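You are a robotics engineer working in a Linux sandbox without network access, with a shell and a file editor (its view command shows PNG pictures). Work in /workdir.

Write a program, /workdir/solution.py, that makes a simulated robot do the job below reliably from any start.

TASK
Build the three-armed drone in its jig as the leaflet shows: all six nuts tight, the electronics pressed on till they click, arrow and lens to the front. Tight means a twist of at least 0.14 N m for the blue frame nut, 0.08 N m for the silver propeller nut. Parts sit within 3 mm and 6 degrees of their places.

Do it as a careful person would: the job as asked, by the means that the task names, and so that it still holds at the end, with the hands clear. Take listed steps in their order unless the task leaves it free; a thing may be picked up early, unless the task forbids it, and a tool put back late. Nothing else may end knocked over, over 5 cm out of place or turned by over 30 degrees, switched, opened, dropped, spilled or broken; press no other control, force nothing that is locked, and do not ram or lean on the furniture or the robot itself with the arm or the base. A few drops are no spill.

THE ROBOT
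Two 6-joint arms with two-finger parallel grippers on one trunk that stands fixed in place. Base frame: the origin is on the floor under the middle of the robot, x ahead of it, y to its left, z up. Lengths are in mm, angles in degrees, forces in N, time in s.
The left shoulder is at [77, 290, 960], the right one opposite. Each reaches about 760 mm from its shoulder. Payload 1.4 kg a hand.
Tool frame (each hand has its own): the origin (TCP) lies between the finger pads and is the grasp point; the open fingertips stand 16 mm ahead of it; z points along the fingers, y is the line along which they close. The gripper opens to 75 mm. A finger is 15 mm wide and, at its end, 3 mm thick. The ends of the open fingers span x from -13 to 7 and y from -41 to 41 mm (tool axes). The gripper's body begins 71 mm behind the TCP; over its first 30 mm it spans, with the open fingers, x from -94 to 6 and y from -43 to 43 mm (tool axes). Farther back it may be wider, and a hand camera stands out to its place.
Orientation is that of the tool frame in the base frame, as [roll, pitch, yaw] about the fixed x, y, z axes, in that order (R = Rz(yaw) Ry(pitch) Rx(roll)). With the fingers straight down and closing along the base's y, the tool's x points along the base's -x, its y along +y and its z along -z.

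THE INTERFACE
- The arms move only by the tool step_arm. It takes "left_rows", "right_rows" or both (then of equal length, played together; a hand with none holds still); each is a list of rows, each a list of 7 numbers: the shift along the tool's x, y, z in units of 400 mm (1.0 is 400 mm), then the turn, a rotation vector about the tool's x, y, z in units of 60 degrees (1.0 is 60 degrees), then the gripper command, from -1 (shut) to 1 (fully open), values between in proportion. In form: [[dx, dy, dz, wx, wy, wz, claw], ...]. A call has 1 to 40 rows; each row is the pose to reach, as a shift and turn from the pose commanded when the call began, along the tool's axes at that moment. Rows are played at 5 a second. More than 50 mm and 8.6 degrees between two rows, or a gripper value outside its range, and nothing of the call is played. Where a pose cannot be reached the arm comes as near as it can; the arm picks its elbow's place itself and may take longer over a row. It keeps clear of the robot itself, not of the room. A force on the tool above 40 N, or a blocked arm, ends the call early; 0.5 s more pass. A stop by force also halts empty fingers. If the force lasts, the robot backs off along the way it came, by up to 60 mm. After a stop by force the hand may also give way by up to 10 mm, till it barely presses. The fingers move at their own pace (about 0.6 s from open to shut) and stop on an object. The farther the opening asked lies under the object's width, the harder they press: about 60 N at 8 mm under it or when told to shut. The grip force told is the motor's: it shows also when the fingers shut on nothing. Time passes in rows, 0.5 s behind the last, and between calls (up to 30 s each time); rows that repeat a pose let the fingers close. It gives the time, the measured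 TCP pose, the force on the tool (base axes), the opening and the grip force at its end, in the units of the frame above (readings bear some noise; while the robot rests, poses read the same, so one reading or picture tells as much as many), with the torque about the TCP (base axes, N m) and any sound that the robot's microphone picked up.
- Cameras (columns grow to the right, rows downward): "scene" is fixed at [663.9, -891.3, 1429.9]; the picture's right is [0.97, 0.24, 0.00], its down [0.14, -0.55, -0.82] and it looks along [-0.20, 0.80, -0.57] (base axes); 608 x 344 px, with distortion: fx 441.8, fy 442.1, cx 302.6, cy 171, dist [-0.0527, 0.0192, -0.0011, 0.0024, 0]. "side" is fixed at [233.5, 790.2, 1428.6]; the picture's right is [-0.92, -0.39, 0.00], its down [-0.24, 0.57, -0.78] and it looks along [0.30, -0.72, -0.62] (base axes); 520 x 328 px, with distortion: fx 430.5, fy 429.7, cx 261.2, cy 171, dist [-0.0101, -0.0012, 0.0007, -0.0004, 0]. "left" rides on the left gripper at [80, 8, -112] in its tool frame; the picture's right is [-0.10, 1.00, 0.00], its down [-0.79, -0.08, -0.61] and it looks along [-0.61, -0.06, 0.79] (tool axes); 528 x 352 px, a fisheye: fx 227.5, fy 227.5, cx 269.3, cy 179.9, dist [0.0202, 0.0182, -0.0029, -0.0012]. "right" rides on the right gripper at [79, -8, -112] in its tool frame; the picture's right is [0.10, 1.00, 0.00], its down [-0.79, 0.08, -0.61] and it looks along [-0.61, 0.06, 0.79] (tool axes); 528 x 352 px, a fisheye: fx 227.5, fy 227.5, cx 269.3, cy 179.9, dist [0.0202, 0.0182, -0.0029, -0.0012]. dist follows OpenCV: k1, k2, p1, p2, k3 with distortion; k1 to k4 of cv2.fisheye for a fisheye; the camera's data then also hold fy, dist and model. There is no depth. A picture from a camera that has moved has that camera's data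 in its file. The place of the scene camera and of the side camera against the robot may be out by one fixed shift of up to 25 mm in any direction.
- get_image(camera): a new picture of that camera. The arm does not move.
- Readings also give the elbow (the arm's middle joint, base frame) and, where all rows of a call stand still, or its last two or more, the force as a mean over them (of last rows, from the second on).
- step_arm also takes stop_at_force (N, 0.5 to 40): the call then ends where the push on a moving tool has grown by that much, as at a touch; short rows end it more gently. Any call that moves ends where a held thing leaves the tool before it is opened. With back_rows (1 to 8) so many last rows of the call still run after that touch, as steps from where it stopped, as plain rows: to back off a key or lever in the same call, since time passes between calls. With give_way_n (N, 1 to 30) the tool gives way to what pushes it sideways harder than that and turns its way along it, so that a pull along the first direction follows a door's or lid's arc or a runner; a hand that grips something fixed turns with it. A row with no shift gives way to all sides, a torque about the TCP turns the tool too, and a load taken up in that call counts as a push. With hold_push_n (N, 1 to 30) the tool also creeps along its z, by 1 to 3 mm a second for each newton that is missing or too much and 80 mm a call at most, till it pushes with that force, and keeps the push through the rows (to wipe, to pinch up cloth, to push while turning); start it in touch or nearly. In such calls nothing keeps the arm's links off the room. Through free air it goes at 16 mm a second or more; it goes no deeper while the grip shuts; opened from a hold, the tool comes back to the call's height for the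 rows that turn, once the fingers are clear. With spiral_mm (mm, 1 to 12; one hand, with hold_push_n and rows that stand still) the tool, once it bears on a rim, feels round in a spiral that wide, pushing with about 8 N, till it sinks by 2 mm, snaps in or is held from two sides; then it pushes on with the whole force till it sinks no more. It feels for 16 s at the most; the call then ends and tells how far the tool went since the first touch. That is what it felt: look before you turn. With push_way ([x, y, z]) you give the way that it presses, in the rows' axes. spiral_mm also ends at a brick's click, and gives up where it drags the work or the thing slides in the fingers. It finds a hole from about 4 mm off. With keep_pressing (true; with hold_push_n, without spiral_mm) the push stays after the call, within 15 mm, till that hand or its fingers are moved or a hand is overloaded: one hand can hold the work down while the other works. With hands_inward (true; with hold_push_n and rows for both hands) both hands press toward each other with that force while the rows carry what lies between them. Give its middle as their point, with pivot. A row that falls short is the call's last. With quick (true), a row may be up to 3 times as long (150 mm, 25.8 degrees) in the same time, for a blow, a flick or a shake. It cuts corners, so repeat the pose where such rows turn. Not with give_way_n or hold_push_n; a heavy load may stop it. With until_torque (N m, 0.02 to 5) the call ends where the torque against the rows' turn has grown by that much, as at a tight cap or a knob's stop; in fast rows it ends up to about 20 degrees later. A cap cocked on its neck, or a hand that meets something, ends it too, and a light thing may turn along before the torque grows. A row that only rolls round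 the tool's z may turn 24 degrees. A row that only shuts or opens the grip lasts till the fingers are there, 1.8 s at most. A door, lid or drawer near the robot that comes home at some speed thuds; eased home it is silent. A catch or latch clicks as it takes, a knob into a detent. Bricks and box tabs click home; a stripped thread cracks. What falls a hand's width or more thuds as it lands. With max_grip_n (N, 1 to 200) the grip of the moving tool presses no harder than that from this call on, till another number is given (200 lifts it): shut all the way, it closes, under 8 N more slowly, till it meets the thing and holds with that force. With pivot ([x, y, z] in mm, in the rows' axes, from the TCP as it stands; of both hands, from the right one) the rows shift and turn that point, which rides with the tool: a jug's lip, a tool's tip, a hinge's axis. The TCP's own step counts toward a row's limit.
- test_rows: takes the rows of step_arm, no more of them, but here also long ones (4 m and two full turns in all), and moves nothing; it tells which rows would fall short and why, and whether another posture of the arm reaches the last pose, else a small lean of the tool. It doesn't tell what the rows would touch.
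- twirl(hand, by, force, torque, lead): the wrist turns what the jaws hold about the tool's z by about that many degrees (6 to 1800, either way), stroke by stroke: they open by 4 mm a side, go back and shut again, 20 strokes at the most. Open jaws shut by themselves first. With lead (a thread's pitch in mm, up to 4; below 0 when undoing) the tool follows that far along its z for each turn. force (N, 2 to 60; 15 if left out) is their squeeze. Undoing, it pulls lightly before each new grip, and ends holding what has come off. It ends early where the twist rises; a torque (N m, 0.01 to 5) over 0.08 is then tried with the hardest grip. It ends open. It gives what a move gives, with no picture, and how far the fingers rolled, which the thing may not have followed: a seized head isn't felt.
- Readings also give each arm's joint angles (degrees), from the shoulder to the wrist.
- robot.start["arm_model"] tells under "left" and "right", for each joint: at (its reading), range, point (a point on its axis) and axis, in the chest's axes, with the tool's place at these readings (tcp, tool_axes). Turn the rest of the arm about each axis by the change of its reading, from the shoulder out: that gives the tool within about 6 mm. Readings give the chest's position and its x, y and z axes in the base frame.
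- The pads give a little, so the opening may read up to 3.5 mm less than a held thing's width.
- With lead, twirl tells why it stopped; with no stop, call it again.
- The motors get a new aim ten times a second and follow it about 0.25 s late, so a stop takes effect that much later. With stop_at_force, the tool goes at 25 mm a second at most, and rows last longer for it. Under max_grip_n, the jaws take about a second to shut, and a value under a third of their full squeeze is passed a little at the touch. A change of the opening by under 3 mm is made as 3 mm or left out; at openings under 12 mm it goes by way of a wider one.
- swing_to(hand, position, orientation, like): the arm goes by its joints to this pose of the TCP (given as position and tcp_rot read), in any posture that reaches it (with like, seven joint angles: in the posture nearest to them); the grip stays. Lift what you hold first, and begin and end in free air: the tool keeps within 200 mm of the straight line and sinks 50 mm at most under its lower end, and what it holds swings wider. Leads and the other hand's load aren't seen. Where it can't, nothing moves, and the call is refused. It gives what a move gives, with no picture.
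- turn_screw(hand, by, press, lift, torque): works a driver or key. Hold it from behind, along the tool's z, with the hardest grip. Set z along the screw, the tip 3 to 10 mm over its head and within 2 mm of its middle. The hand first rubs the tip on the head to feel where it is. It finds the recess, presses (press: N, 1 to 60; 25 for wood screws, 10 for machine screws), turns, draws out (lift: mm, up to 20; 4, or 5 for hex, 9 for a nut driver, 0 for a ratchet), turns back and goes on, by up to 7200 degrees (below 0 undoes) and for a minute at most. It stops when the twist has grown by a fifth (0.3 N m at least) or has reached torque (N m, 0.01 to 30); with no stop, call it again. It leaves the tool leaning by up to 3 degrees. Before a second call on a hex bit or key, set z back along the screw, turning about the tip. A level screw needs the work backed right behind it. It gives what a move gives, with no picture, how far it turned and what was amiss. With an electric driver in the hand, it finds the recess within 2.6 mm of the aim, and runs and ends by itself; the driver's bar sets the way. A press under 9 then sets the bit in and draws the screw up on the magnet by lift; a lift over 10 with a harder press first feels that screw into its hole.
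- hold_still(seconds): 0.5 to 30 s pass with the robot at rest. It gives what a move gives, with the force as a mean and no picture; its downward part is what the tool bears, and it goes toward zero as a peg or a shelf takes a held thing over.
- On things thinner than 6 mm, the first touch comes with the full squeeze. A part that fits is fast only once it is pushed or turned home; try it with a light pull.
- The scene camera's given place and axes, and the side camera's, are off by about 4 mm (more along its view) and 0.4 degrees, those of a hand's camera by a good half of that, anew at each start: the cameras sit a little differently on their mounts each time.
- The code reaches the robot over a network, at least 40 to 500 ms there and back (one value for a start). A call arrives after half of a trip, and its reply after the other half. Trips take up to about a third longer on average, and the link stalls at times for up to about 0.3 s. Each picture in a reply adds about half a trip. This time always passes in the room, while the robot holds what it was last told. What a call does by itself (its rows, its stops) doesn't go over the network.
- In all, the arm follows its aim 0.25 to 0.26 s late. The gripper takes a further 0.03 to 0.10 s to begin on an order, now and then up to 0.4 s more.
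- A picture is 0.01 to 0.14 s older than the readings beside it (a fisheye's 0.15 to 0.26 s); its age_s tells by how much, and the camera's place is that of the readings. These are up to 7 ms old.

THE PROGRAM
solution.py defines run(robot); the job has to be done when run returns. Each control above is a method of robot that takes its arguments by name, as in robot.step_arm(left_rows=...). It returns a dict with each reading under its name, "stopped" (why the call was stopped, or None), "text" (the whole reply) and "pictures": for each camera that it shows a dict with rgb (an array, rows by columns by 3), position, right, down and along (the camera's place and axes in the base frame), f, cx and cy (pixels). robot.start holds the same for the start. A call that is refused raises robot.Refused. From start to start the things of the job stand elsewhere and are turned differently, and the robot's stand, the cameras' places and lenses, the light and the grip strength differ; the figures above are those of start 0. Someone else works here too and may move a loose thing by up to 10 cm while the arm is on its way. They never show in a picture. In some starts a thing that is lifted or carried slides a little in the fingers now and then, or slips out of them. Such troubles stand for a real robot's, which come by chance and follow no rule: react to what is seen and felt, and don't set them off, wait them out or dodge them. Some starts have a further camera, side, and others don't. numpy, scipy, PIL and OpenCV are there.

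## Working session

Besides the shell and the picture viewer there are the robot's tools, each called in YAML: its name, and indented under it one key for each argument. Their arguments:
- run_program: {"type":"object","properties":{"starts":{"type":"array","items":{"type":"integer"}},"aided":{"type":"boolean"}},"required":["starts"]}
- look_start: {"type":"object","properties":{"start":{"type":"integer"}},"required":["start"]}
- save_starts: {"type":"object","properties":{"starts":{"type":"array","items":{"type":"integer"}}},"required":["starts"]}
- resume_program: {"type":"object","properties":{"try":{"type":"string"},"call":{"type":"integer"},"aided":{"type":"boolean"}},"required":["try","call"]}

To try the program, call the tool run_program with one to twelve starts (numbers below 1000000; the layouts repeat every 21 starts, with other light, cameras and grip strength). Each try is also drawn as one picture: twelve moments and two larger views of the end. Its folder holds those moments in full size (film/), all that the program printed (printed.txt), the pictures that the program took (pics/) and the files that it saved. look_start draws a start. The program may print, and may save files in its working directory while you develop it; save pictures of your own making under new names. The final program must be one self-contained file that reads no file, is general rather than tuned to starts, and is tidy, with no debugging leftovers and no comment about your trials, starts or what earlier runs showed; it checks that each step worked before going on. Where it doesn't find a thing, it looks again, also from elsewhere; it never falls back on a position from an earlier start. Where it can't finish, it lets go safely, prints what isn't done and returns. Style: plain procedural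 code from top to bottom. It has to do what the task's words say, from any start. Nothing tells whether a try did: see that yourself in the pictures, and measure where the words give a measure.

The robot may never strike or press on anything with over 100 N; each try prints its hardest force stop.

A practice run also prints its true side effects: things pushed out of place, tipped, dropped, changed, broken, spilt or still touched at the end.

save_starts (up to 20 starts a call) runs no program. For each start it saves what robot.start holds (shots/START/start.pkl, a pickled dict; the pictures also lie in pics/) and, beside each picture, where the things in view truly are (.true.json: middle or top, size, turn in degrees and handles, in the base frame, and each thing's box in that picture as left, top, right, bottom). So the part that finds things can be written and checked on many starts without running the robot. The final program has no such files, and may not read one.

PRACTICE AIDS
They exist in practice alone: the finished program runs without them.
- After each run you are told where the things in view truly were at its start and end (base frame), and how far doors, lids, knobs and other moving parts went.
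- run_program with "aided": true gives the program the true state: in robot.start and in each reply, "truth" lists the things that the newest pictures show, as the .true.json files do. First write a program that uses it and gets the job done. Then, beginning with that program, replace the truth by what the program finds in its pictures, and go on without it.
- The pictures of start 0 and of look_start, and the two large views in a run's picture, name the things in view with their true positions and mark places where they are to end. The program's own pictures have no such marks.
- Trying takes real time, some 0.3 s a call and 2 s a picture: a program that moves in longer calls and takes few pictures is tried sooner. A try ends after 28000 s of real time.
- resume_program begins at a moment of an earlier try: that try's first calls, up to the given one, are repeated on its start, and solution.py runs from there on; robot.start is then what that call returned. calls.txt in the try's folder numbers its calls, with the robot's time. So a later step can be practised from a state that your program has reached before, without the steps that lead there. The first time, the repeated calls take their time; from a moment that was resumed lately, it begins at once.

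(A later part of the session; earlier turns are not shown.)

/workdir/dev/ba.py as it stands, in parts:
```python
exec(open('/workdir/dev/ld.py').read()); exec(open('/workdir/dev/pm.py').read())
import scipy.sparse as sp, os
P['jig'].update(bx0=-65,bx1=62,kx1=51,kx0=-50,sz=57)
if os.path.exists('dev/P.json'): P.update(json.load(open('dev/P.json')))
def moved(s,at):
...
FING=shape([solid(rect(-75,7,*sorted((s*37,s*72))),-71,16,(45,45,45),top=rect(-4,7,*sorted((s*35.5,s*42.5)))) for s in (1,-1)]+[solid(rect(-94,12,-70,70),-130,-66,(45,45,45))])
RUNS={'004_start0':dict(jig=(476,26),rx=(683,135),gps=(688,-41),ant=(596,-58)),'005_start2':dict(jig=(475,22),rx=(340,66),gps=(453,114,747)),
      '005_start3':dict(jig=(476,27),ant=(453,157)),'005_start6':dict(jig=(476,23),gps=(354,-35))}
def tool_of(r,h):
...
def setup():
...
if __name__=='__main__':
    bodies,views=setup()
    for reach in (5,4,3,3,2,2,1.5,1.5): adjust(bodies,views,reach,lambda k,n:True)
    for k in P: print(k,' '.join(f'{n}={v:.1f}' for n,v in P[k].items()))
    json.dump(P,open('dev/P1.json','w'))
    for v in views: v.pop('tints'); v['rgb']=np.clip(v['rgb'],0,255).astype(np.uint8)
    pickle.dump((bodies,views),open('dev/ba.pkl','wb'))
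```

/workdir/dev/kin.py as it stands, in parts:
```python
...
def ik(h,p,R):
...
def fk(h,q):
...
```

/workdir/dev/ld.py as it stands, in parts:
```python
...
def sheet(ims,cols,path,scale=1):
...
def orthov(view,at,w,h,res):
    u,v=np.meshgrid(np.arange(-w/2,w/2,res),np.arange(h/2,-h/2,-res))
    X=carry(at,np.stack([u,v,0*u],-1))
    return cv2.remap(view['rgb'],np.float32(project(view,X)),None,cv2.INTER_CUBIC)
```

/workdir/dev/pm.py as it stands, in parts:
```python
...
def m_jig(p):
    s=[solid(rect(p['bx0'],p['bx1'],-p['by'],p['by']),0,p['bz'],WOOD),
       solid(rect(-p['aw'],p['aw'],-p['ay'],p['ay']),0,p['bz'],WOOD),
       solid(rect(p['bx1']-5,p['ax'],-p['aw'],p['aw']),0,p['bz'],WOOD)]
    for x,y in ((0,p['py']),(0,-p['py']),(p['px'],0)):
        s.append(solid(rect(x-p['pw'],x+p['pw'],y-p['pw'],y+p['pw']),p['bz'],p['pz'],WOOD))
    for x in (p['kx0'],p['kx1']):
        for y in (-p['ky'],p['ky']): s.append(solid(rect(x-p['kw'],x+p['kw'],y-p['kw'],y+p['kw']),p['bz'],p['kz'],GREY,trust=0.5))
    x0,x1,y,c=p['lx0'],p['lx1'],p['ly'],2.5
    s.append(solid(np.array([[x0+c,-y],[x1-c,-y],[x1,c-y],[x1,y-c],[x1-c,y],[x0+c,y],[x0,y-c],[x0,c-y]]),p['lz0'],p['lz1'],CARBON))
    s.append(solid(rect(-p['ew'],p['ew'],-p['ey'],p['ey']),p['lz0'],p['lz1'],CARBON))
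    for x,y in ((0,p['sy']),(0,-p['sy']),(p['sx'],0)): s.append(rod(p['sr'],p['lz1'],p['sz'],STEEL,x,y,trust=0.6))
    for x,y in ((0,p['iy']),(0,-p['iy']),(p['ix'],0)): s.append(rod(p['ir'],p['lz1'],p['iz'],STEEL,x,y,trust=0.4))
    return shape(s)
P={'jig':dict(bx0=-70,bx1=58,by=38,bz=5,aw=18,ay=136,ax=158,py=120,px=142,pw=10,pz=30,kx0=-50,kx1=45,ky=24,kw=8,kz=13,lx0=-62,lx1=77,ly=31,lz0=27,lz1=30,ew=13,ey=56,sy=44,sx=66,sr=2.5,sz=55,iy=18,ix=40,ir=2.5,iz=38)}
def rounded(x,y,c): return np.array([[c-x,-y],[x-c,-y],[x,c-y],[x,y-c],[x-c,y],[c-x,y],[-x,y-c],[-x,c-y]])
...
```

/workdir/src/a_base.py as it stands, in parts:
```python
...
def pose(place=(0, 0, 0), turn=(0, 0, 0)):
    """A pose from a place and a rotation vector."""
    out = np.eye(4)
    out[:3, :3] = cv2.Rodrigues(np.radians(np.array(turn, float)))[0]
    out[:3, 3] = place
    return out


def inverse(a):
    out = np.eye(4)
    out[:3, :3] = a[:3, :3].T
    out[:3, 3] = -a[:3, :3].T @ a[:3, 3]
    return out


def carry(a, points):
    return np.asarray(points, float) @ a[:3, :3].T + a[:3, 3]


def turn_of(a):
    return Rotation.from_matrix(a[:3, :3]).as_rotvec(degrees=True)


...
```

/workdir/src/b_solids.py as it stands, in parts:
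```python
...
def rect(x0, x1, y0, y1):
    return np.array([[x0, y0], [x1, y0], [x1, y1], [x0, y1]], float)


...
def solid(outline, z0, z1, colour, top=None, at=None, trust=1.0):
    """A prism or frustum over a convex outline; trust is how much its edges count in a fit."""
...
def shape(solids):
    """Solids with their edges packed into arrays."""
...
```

View /tmp/a.png

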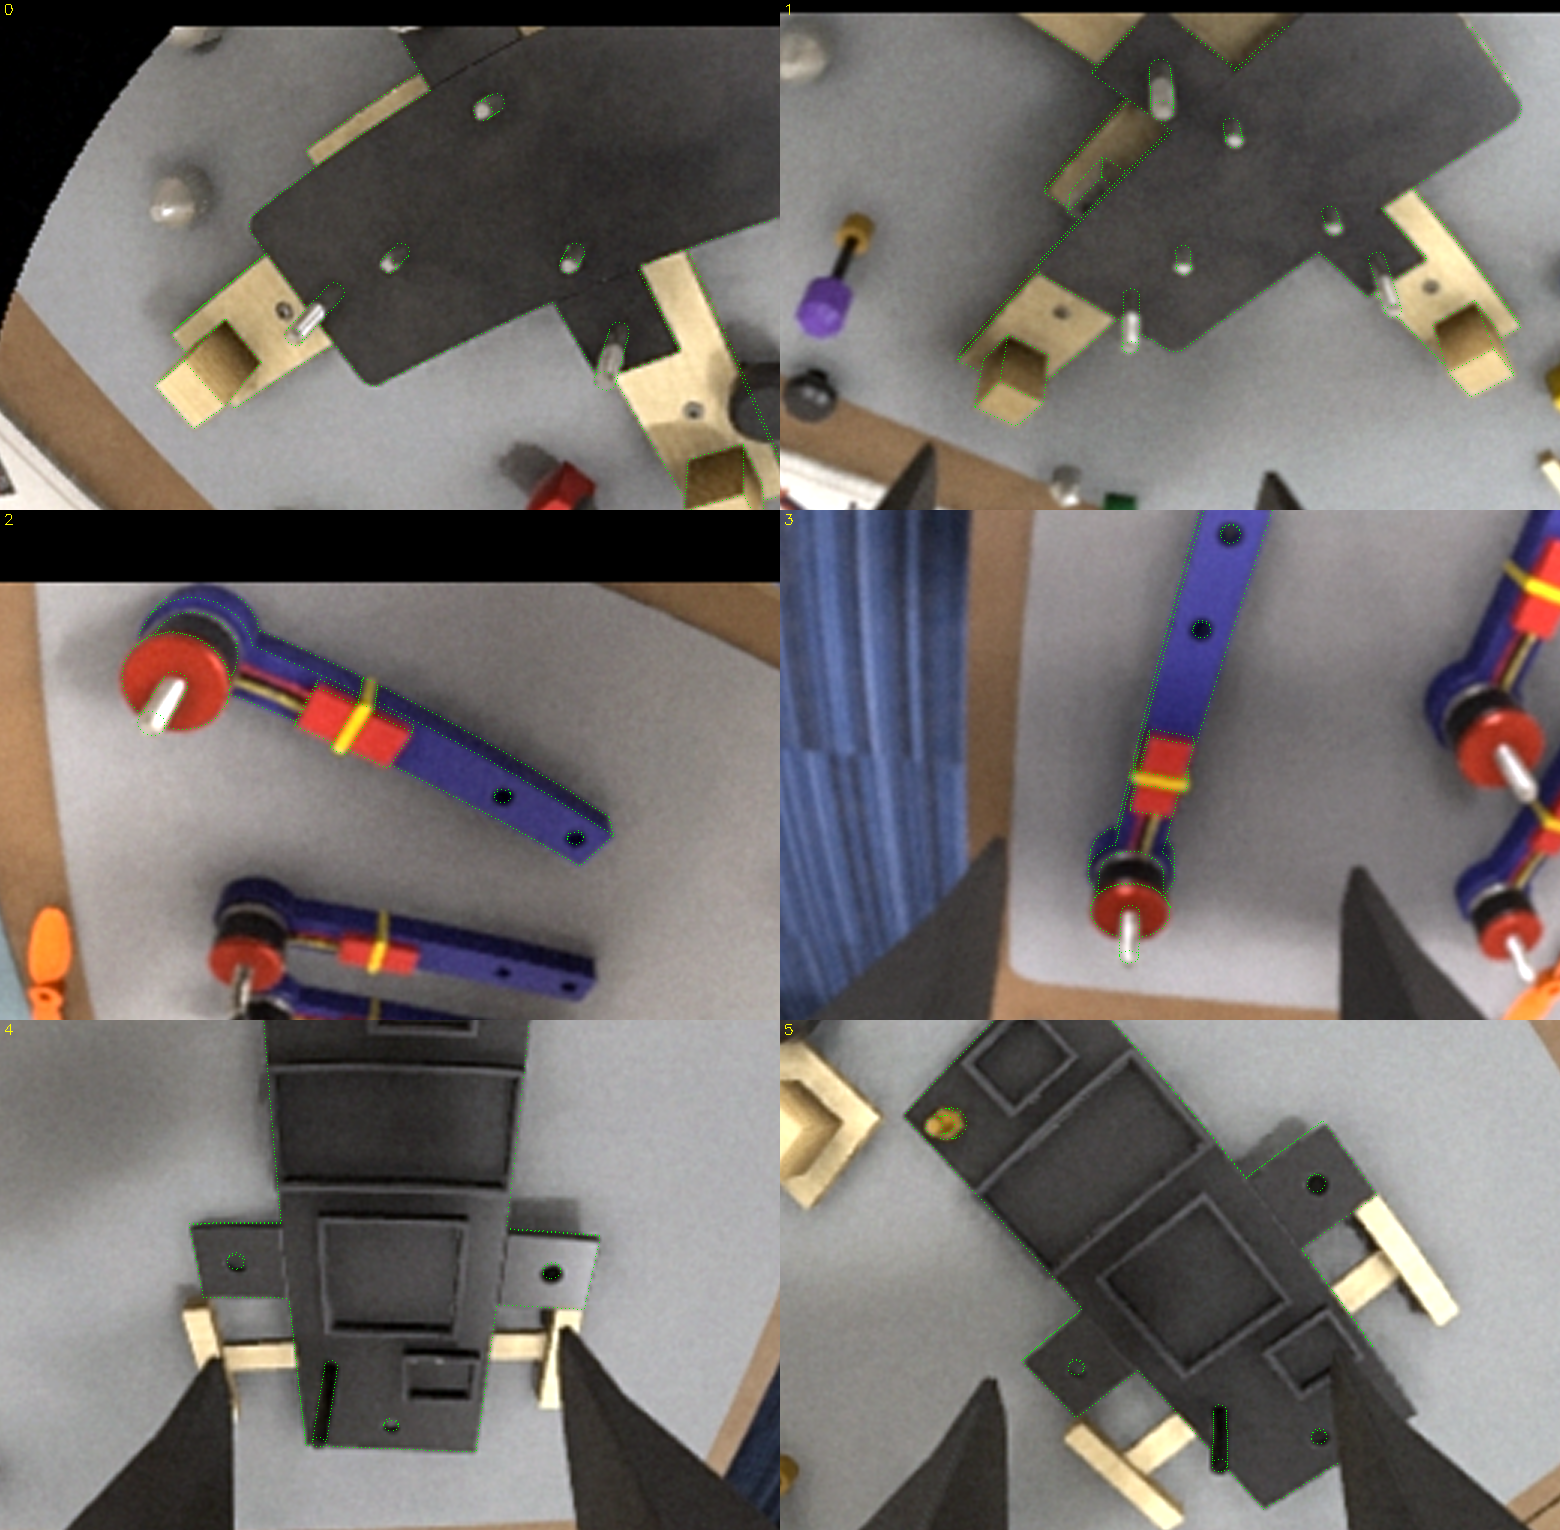

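```bash
cd /workdir && cat > /tmp/o2.py <<'E'
exec(open('/workdir/dev/ld.py').read()); exec(open('/workdir/dev/pm.py').read())
P.update(json.load(open('dev/P1.json')))
bodies,views=pickle.load(open('dev/ba.pkl','rb'))
for v in views: v['rgb']=v['rgb'].astype(np.float32)
b=[b for b in bodies if b['kind']=='plate' and b['run']=='005_start2'][0]
V=[v for v in views if v['tag']=='plate' and v['run']==b['run']]
ims=[]
for z in (0.5,4):
    im=np.median([orthov(v,b['at']@pose([-7,0,z]),180,124,0.125) for v in V],0)
    im=np.clip(im*2.2,0,255).astype(np.uint8).copy()
    for x in range(-90,81,10):
        u=int((x+7+90)*8); cv2.line(im,(u,0),(u,12),(0,0,255)); cv2.putText(im,str(x),(u+2,24),0,0.45,(0,0,255),1)
    for y in range(-60,61,10):
        u=int((62-y)*8); cv2.line(im,(0,u),(12,u),(0,0,255)); cv2.putText(im,str(y),(14,u+4),0,0.45,(0,0,255),1)
    ims.append(im)
sheet(ims[1:],1,'/tmp/a.png')
import kin
for run in ('004_start0','005_start2','005_start3','005_start6'):
  for h in ('left','right'):
    W=[v for v in views if v['run']==run and v['hand']==h]
    if not W: continue
    print(run,h)
    for v in W[:14]:
        M=v['at']@inverse(v['read']); T=v['tool']
        q,_=kin.ik(h,T[:3,3],T[:3,:3])
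        print(v['tag'],q.round(0),'dTCP',(carry(M,T[:3,3])-T[:3,3]).round(1),'rot',turn_of(M).round(1),'tool',(T[:3,:3].T@turn_of(M)).round(1))
E
python /tmp/o2.py
```

```text
004_start0 left
jig [-33.  33.  89.  33.  90.   0.] dTCP [ 3.4  0.4 -2.5] rot [ 3.1 -2.  -0.5] tool [-3.2  0.   2. ]
jig [-38.  60.  41.  79.  90.  95.] dTCP [ 2.8 -5.4 -2.3] rot [ 3.1 -2.1 -1.8] tool [0.5 3.7 1.8]
jig [-28.  60.  41.  79.  90. -95.] dTCP [-2.5 -0.6 -6.3] rot [ 3.  -1.8 -2.1] tool [ 0.4 -3.5  2.1]
jig [-27.  41.  76.  48.  71.  48.] dTCP [ 3.1 -3.3 -4. ] rot [ 3.2 -1.9 -1.1] tool [-1.9  2.7  2. ]
jig [-39.  40.  76.  47. 109. -48.] dTCP [ 2.   1.7 -1.6] rot [ 3.2 -2.1 -0.9] tool [-2.  -2.7  2. ]
jig [-33.  21. 123.  -8.  90.  -0.] dTCP [ 2.4 -0.5 -2.2] rot [ 2.9 -1.9  0.3] tool [-2.7  0.   2.2]
jigf [-29.  48.  64.  43.  90.   0.] dTCP [ 1.6 -2.3 -2.6] rot [ 3.2 -1.7 -0.7] tool [-3.   0.   2.2]
jigf [-23.  60.  40.  63.  71.  47.] dTCP [ 2.  -4.8 -4.4] rot [ 3.2 -1.7 -1. ] tool [-1.9  2.6  2. ]
jigf [-34.  61.  40.  63. 109. -47.] dTCP [ 1.   1.  -2.2] rot [ 3.3 -1.8 -1. ] tool [-2.  -2.6  2. ]
jigf [-29.  20. 118.  -2.  90.  -0.] dTCP [ 1.6 -0.9 -1.8] rot [ 3.  -1.6  0.4] tool [-2.7  0.   2.1]
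plate [-0. 65. 35. 54. 90. -0.] dTCP [ 0.7 -3.9 -2.3] rot [ 3.   0.  -0.7] tool [-2.4  0.   1.9]
plate [ -0.  26. 114.  -5.  90.  -0.] dTCP [-0.3 -1.  -1. ] rot [ 2.8 -0.1  0.5] tool [-2.4 -0.1  1.6]
fc [ 8. 34. 96. 49. 90. -0.] dTCP [ 1.1 -0.3 -2.1] rot [ 2.6  0.  -2. ] tool [-2.6 -0.3  2. ]
fc [  8.   8. 136.  12.  90.   0.] dTCP [-0.4  1.3 -1.4] rot [ 2.8  0.  -0.5] tool [-2.3 -0.3  1.6]
004_start0 right
jig [38. 39. 78. 37. 90.  0.] dTCP [-2.4 -3.4  3.3] rot [-0.1 -0.9 -1.1] tool [ 1.  -0.6  0.8]
jig [43. 47. 64. 52. 71. 48.] dTCP [-4.  -0.9  2.7] rot [-0.1 -1.4 -1. ] tool [ 0.3 -1.4  0.9]
jig [ 32.  48.  64.  52. 109. -48.] dTCP [ 0.6 -2.7  2.9] rot [-0.6 -0.5 -0.9] tool [0.9 0.6 0.6]
jig [ 37.  26. 115.  -6.  90.  -0.] dTCP [-3.4 -5.2  2.3] rot [ 0.2 -0.6 -1.1] tool [ 0.9 -0.6  0.6]
jigf [33. 56. 49. 50. 90. -0.] dTCP [-3.6 -2.   3.1] rot [-0.  -0.9 -1. ] tool [ 0.9 -0.7  0.6]
jigf [ 33.  25. 111.  -0.  90.   0.] dTCP [-4.6 -4.   2.8] rot [ 0.3 -0.7 -0.9] tool [ 0.8 -0.7  0.6]
ant [24. 55. 52. 47. 90.  0.] dTCP [-4.1 -1.2  3.5] rot [ 0.  -0.8 -1. ] tool [ 0.7 -0.8  0.7]
ant [ 24.  26. 112.  -3.  90.   0.] dTCP [-5.3 -2.6  3.3] rot [ 0.4 -0.6 -0.9] tool [ 0.6 -0.7  0.7]
cam [34. 33. 98. 49. 90.  0.] dTCP [ 1.5 -2.1  4.5] rot [-0.3 -1.2 -1.1] tool [ 1.  -0.8  1.1]
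cam [ 34.   7. 136.  12.  90.  -0.] dTCP [-1.6 -3.4  5.1] rot [ 0.1 -1.  -0.9] tool [ 0.8 -0.9  0.7]
cam [ 29.  29. 104.  47.  90.  54.] dTCP [-0.9 -0.1  4. ] rot [-0.6 -1.5 -0.9] tool [-0.1 -1.6  0.9]
cam [ 40.  30. 103.  47.  90. -54.] dTCP [ 2.9 -1.4  4.7] rot [-0.4 -1.2 -1.1] tool [1.2 0.4 1.1]
cam [ 27.  25. 111.  44.  90.  93.] dTCP [-1.4  1.   4.2] rot [-0.9 -1.4 -0.9] tool [-0.9 -1.4  0.9]
cam [ 41.  24. 112.  44.  90. -93.] dTCP [ 3.5 -0.1  5. ] rot [-0.4 -1.1 -1.1] tool [0.5 1.  1.1]
005_start2 left
plate [-27.  35. 105.  44. 109.  80.] dTCP [0.1 4.6 1.6] rot [ 0.2 -0.6  1.7] tool [ 0.1  0.4 -1.7]
plate [-10.  31. 104.  46.  81.  98.] dTCP [-0.1  4.2  0.5] rot [0.6 0.3 1.4] tool [ 0.3  0.5 -1.5]
plate [ -1.  25. 114.  30.  67.  65.] dTCP [-2.8  2.9 -0.8] rot [0.1 0.7 1.6] tool [-0.1  0.4 -1.7]
plate [-18.  44.  85.  57.  97.  49.] dTCP [0.3 4.  0.6] rot [ 0.3 -0.7  1.8] tool [-0.4  0.1 -1.9]
plate [-8. 42. 87. 51. 90.  0.] dTCP [-1.6  1.4  0.1] rot [ 0.6 -0.1  1.5] tool [-0.6 -0.  -1.5]
plate [ -8.  14. 134.   2.  90.   0.] dTCP [-3.3  2.5 -1.4] rot [-0.5  0.1  1.6] tool [-0.3  0.  -1.6]
plate [-15.  25. 115.  30. 113. -65.] dTCP [-1.1  1.6 -0.7] rot [ 0.4 -0.8  1.8] tool [-0.4 -0.8 -1.8]
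plate [  2.  44.  85.  57.  83. -49.] dTCP [0.6 0.2 0.2] rot [ 1.  -0.   1.5] tool [-0.3 -0.8 -1.6]
plate [ -6.  32. 103.  47. 100. -98.] dTCP [ 0.1  1.4 -0.4] rot [ 0.7 -0.4  1.8] tool [ 0.1 -0.7 -1.9]
plate [ 11.  35. 105.  43.  71. -80.] dTCP [-0.3 -0.2 -0.5] rot [0.7 0.6 1.5] tool [ 0.  -0.7 -1.6]
green [-60.  35. 107.  41. 109.  79.] dTCP [ 2.6  6.5 -0.3] rot [ 0.2 -0.8  1.6] tool [ 0.2  0.7 -1.6]
green [-43.  31. 107.  43.  81.  97.] dTCP [ 1.8  6.1 -1.2] rot [ 1.  -0.1  1.5] tool [ 0.4  0.7 -1.6]
green [-34.  26. 116.  28.  67.  65.] dTCP [-0.3  6.6 -2.3] rot [0.9 0.4 1.5] tool [-0.1  0.8 -1.6]
green [-50.  44.  88.  54.  97.  49.] dTCP [ 2.   5.2 -1.6] rot [ 0.4 -1.   1.7] tool [-0.6  0.6 -1.8]
005_start3 left
ant [-37.  39.  89.  54. 110.  82.] dTCP [-5.4 -6.1 -2.7] rot [-3.7 -2.9  1.6] tool [-3.6 -1.7 -3. ]
ant [-21.  38.  86.  59.  81.  99.] dTCP [-0.8 -4.6  1. ] rot [-2.6 -3.3  1.4] tool [-4.4 -0.6 -0.7]
ant [-12.  30.  99.  42.  67.  66.] dTCP [-0.4 -1.5  3.7] rot [-2.2 -3.4  1. ] tool [-3.1 -2.7  0.4]
ant [-29.  51.  65.  70.  98.  51.] dTCP [-4.3 -5.3 -4.5] rot [-3.2 -3.5  1.8] tool [-2.6 -3.8 -2.2]
ant [-20.  49.  67.  64.  90.   0.] dTCP [-3.9 -4.9 -2.6] rot [-2.5 -3.6  1.3] tool [ 1.1 -4.2 -1.3]
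ant [-20.  16. 123.  12.  90.   0.] dTCP [-3.1 -4.1  6.4] rot [-3.  -3.4  0.6] tool [ 1.1 -4.2 -1.3]
ant [-28.  29. 100.  41. 113. -66.] dTCP [-3.5 -8.   1.8] rot [-3.4 -3.3  1.1] tool [ 3.8 -0.4 -3. ]
ant [-11.  52.  64.  70.  83. -51.] dTCP [-2.  -3.  -1.3] rot [-1.8 -3.8  1.5] tool [ 4.  -1.7 -0.8]
ant [-19.  38.  85.  59.  99. -99.] dTCP [-0.7 -6.1  2.2] rot [-2.4 -3.5  1.6] tool [ 3.6  1.8 -2.2]
ant [ -3.  40.  89.  54.  70. -82.] dTCP [-0.9 -0.6  3.1] rot [-1.3 -3.7  1.3] tool [4.1 0.6 0.1]
005_start6 right
gps [ 24.  40.  99.  44. 110.  81.] dTCP [-1.3  3.5 -4.6] rot [-0.7 -2.7 -0. ] tool [-1.8 -2.  -0.6]
gps [40. 37. 98. 47. 80. 98.] dTCP [ 0.7  4.8 -2.6] rot [ 0.2 -2.9 -0.1] tool [-2.5 -1.4  0.5]
gps [ 48.  31. 108.  31.  68.  64.] dTCP [ 0.1  5.5 -1. ] rot [ 0.6 -2.8 -0.3] tool [-1.2 -2.4  0.9]
gps [32. 50. 76. 60. 98. 50.] dTCP [-0.5  5.7 -5.8] rot [-0.1 -3.1  0.3] tool [-0.8 -3.  -0.5]
gps [42. 48. 78. 54. 90.  1.] dTCP [-0.5  4.6 -4.4] rot [ 0.2 -2.6 -0.1] tool [ 1.6 -2.1  0.1]
gps [ 42.  21. 127.   2.  90.  -0.] dTCP [-0.6  4.   0.9] rot [ 0.6 -2.5 -0.6] tool [ 1.4 -2.3 -0.1]
gps [ 37.  30. 108.  30. 112. -63.] dTCP [-1.5  4.8 -1.9] rot [ 0.  -2.7 -0. ] tool [ 2.4  0.5 -1.1]
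gps [ 52.  50.  77.  59.  83. -50.] dTCP [-0.2  5.5 -3.7] rot [ 0.9 -3.   0. ] tool [ 3.1 -0.3  0.5]
gps [ 44.  37.  97.  48. 100. -98.] dTCP [-0.9  5.3 -2.4] rot [ 0.3 -2.9  0.2] tool [ 1.9  2.1 -0.5]
gps [ 60.  40.  99.  44.  71. -82.] dTCP [-1.1  5.1 -0.7] rot [ 1.2 -2.6 -0. ] tool [2.4 1.3 0.9]
arm [ -9.  23. 125.  37. 109.  75.] dTCP [-0.9  1.6 -5.3] rot [-1.6 -2.1  0.4] tool [-1.7 -1.8 -1. ]
arm [ 12.  17. 126.  38.  80.  96.] dTCP [ 1.6  1.  -2.8] rot [-0.7 -2.8 -0. ] tool [-2.7 -1.   0.5]
arm [ 22.  11. 134.  25.  68.  65.] dTCP [ 1.7  1.9 -0.8] rot [-0.1 -3.  -0.3] tool [-1.7 -2.2  1.1]
arm [  2.  30. 110.  46.  97.  46.] dTCP [ 0.4  2.  -5.3] rot [-1.2 -2.7  0.3] tool [-0.9 -2.8 -0.5]
```

View /tmp/a.png

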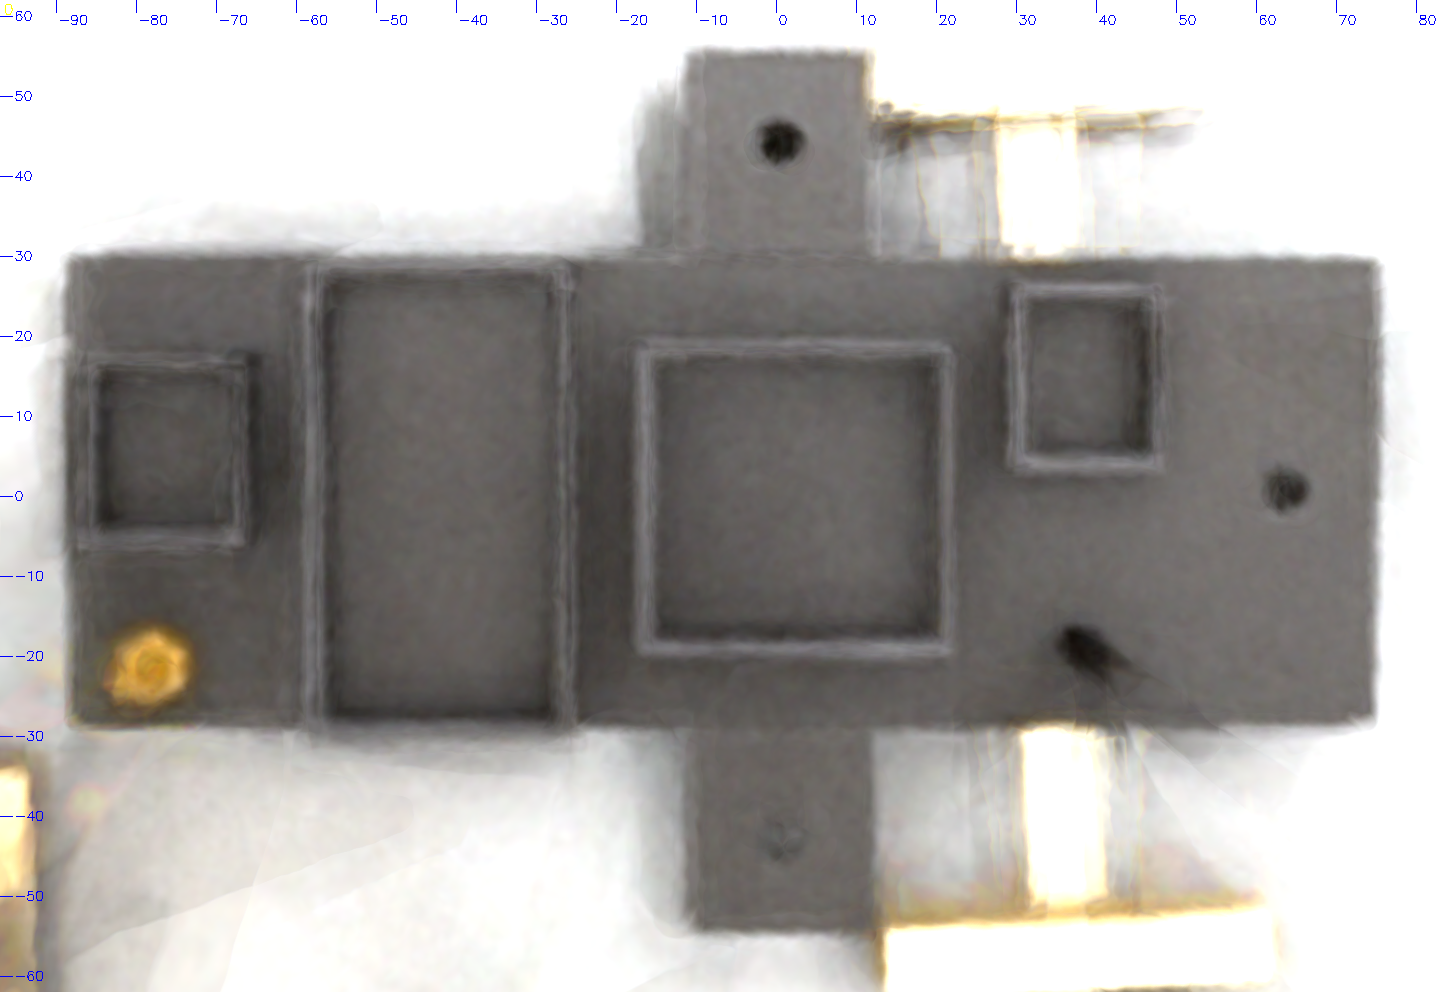

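```bash
cd /workdir && python - <<'E'
import json
s=open('dev/pm.py').read()
s=s.replace("""    return shape(s)
P['plate']""","""    for n in 'cbfr':
        x,y,a,b,w=p[n+'X'],p[n+'Y'],p[n+'A'],p[n+'B'],p['rw']
        for o in (rect(x-a-w,x-a,y-b-w,y+b+w),rect(x+a,x+a+w,y-b-w,y+b+w),rect(x-a,x+a,y-b-w,y-b),rect(x-a,x+a,y+b,y+b+w)):
            s.append(solid(o,p['t'],p['rz'],(80,80,84),trust=0.5))
    return shape(s)
P['plate']""")
open('dev/pm.py','w').write(s)
P=json.load(open('dev/P1.json'))
P['plate'].update(t=2.5,mz=35.5,az=7,az2=15,cX=-76,cY=6,cA=8.6,cB=10,bX=-42,bY=0,bA=14.6,bB=27.6,fX=2,fY=0,fA=17.8,fB=17.8,rX=39,rY=15,rA=7.7,rB=9.7,rw=1.8,rz=6)
P['jig'].update(sz=56,iz=39)
P['arm'].update(z3=43.5,z2=25,z1=21,h=9)
P['cap'].update(h=11,h2=16,r2=6,h3=19,r3=2)
json.dump(P,open('dev/P.json','w'))
s=open('dev/ba.py').read()
s=s.replace("ant=(453,157)","ant=(458,157)").replace("lambda k,n:True","lambda k,n:(k,n) not in (('fc','h'),('bat','h'),('nut','h'),('prop','h'),('plate','t'))").replace("    bodies,views=setup()","    P['fc']['h']=14;P['bat']['h']=18;P['nut']['h']=12;P['prop']['h']=8\n    bodies,views=setup()")
open('dev/ba.py','w').write(s)
E
time python dev/ba.py | tail -15; cat shots/0/pics/000_scene.true.json | head -c 1500
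```

```text
reach 2 {'jig': 0.28, 'arm': 0.29, 'plate': 0.27, 'nut': 0.34, 'cap': 0.33, 'fc': 0.23, 'bat': 0.4, 'cam': 0.33, 'rx': 0.35, 'ant': 0.23, 'gps': 0.29, 'prop': 0.32}
reach 1.5 {'jig': 0.27, 'arm': 0.28, 'plate': 0.26, 'nut': 0.31, 'cap': 0.33, 'fc': 0.22, 'bat': 0.37, 'cam': 0.32, 'rx': 0.34, 'ant': 0.22, 'gps': 0.28, 'prop': 0.31}
reach 1.5 {'jig': 0.27, 'arm': 0.28, 'plate': 0.26, 'nut': 0.31, 'cap': 0.32, 'fc': 0.22, 'bat': 0.37, 'cam': 0.33, 'rx': 0.35, 'ant': 0.22, 'gps': 0.28, 'prop': 0.32}
jig bx0=-64.3 bx1=64.2 by=36.3 bz=5.0 aw=18.4 ay=135.2 ax=155.1 py=118.0 px=138.3 pw=9.9 pz=30.2 kx0=-50.0 kx1=49.9 ky=21.9 kw=8.3 kz=20.2 lx0=-61.8 lx1=75.4 ly=29.7 lz0=27.7 lz1=29.8 ew=11.7 ey=55.6 sy=44.0 sx=64.0 sr=2.5 sz=53.3 iy=20.0 ix=40.0 ir=2.1 iz=38.4
arm x0=-31.8 mx=81.7 w=7.0 h=8.4 br=13.2 mr=9.8 z1=23.5 rr=11.6 z2=23.9 sr=2.7 z3=40.6 e0=29.6 e1=54.0 ew=5.8 ez=12.4 t0=40.2 t1=44.2 tw=7.1 hr=2.0 hr2=2.1 hx=-24.1
plate x0=-89.8 x1=75.9 y=29.8 t=2.5 ew=11.8 ey=55.8 mr=2.0 mz=34.3 mx=38.1 my=-18.9 ar=4.2 az=5.9 ar2=2.5 az2=14.5 ax=-77.9 ay=-21.0 sy=44.1 sx=64.2 hr=2.5 cX=-76.1 cY=6.0 cA=9.3 cB=11.0 bX=-42.0 bY=0.1 bA=15.4 bB=28.6 fX=1.8 fY=0.2 fA=18.4 fB=18.3 rX=37.9 rY=15.2 rA=8.6 rB=10.5 rw=-0.0 rz=5.9
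nut r=8.7 h=12.0 hr=2.1
cap r=8.1 h=10.3 h2=18.3 r2=2.1 h3=18.1 r3=2.5
fc w=17.0 h=14.0 a0=-12.7 a1=-0.5 a2=11.3 aw=3.6 ah=10.4
bat x=13.6 y=26.1 h=18.0
cam x=8.0 y=9.2 h=19.5 r=5.5 l=17.1 z=12.7
rx x=6.6 y=8.7 h=14.0
ant r=5.7 h=7.2 r1=1.8 h1=36.1 r2=7.3 h2=47.6 h3=47.9 r3=7.8
gps r=5.3 h=9.4 r1=12.7 h1=15.5 h2=19.1 r2=9.7
prop r=6.9 h=8.0 hr=1.9 w0=4.7 w1=7.4 w2=7.7 w3=6.2 w4=4.2 l=50.5 z=2.7 tw=17.0
{"time_s": 0.0, "things": [{"name": "motor arm", "centre": [349.0, -254.0, 764.0], "size": [128.0, 27.0, 44.0], "yaw": -105.0, "tilt": 0, "foot_top_z": [742.0, 786.0], "box": [215, 225, 255, 266]}, {"name": "orange propeller", "centre": [556.0, -216.0, 746.0], "size": [101.0, 14.0, 8.0], "yaw": 111.0, "tilt": 0, "foot_top_z": [742.0, 750.0], "box": [328, 233, 340, 267]}, {"name": "motor arm", "centre": [423.0, -230.0, 764.0], "size": [128.0, 27.0, 44.0], "yaw": -88.0, "tilt": 0, "foot_top_z": [742.0, 786.0], "box": [259, 222, 283, 266]}, {"name": "orange propeller", "centre": [608.0, -314.0, 746.0], "size": [101.0, 14.0, 8.0], "yaw": -2.0, "tilt": 0, "foot_top_z": [742.0, 750.0], "box": [325, 283, 377, 296]}, {"name": "motor arm", "centre": [469.0, -222.0, 764.0], "size": [128.0, 27.0, 44.0], "yaw": -90.0, "tilt": 0, "foot_top_z": [742.0, 786.0], "box": [281, 223, 303, 267]}, {"name": "orange propeller", "centre": [489.0, -362.0, 744.0], "size": [101.0, 14.0, 8.0], "yaw": -12.0, "tilt": 0, "foot_top_z": [740.0, 748.0], "box": [262, 287, 309, 308]}, {"name": "upper frame plate", "centre": [711.0, 297.0, 760.0], "size": [112.0, 166.0, 36.0], "yaw": -105.0, "tilt": 1, "foot_top_z": [740.0, 780.0], "box": [387, 128, 446, 153]}, {"name": "blue frame nut", "centre": [425.0, 155.0, 748.0], "size": [18.0, 18.0, 12.0], "yaw": -6.0, "tilt": 0, "foot_top_z": [742.0, 754.0], "box": [309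, 148, 316, 153]}, {"name": "blue frame nut", "centre": [338.0, 118.0, 748.0], "size": [18.0, 18.0, 12.
real	1m1.008s
user	0m59.735s
sys	0m2.345s
```

```bash
cd /workdir && cat > dev/kcal.py <<'E'
exec(open('/workdir/dev/ld.py').read())
import kin
from scipy.optimize import least_squares
np.set_printoptions(suppress=True,precision=2,linewidth=170)
bodies,views=pickle.load(open('dev/ba.pkl','rb'))
def FK(h,q):
    p,R=kin.fk(h,q); T=np.eye(4); T[:3,:3]=R; T[:3,3]=p; return T
def jac(h,q):
    T=FK(h,q); J=[]
    for i in range(6):
        d=np.zeros(6); d[i]=0.01; U=FK(h,q+d); J.append(np.r_[(U[:3,3]-T[:3,3]),turn_of(U@inverse(T))]/0.01)
    return np.array(J).T
for run in ('004_start0','005_start2','005_start3','005_start6'):
  for h in ('left','right'):
    W=[v for v in views if v['run']==run and v['hand']==h]
    if not W: continue
    D=[]
    for v in W:
        T=v['tool']; q,_=kin.ik(h,T[:3,3],T[:3,:3]); D.append((q,inverse(T)@v['read'],v['at']))
    def res(x,full=False):
        r=[]
        for q,m,at in D:
            a=np.radians
            g2=np.sin(a(q[1]))*264+np.sin(a(q[1]+q[2]-14))*252; g3=np.sin(a(q[1]+q[2]-14))*252; g4=np.sin(a(q[1]+q[2]+q[3]))*200
            qq=q+x[:6]+np.array([0,x[12]*(g2+g4)/400,x[13]*(g3+g4)/400,x[14]*g4/200,0,0])
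            C=FK(h,qq)@m@pose(x[6:9],x[9:12]); M=C@inverse(at); t=carry(at,[0,0,170])
            r.append(np.r_[carry(M,t)-t,turn_of(M)*3])
        r=np.array(r)
        return r if full else np.r_[r.ravel(),x[:6]/5,x[6:9]/3,x[9:12]/0.5,x[12:]/2]
    o=least_squares(res,np.zeros(15),loss='soft_l1'); r=res(o.x,True)
    print(run,h,len(W),'dq',o.x[:6],'mount',o.x[6:12],'sag',o.x[12:],'rms',np.sqrt((r**2).mean(0)),'med',np.median(abs(r),0))
E
python dev/kcal.py
```

```text
004_start0 left 37 dq [-1.43 -0.33  0.18 -0.25  3.1   0.67] mount [ 1.32  0.64  1.07  0.03  0.14 -0.01] sag [ 0.47 -0.18  0.14] rms [1.46 1.62 0.74 1.15 0.78 0.51] med [1.06 1.4  0.48 0.63 0.48 0.3 ]
004_start0 right 31 dq [ 0.32 -1.32  1.03 -0.93 -0.82  1.06] mount [-2.08  0.84 -4.88 -0.27 -0.04  0.12] sag [ 0.75 -0.49  0.61] rms [0.64 0.6  0.5  0.78 0.29 0.47] med [0.41 0.43 0.39 0.79 0.23 0.29]
005_start2 left 30 dq [ 0.15 -0.38  0.43  0.29  0.8  -1.45] mount [ 0.38 -1.44 -0.9  -0.23 -0.02 -0.04] sag [ 0.39 -0.81  1.3 ] rms [0.63 1.27 0.82 0.5  0.36 0.39] med [0.24 0.9  0.63 0.36 0.27 0.29]
005_start3 left 10 dq [-0.24 -5.54  6.91 -6.55 -1.13 -1.66] mount [ 0.79  2.53 -4.3  -0.09  0.12  0.02] sag [ 2.69 -2.32 -0.69] rms [2.72 1.45 0.73 0.69 1.4  0.38] med [1.18 1.07 0.21 0.46 1.06 0.09]
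005_start6 right 31 dq [ 0.88 -2.74  2.71 -3.34 -1.26  0.89] mount [-0.04 -1.64  1.8  -0.11 -0.05 -0.06] sag [ 1.35 -0.37  0.29] rms [2.52 1.64 0.62 0.94 0.97 0.47] med [0.4  1.47 0.47 0.71 0.44 0.42]
```

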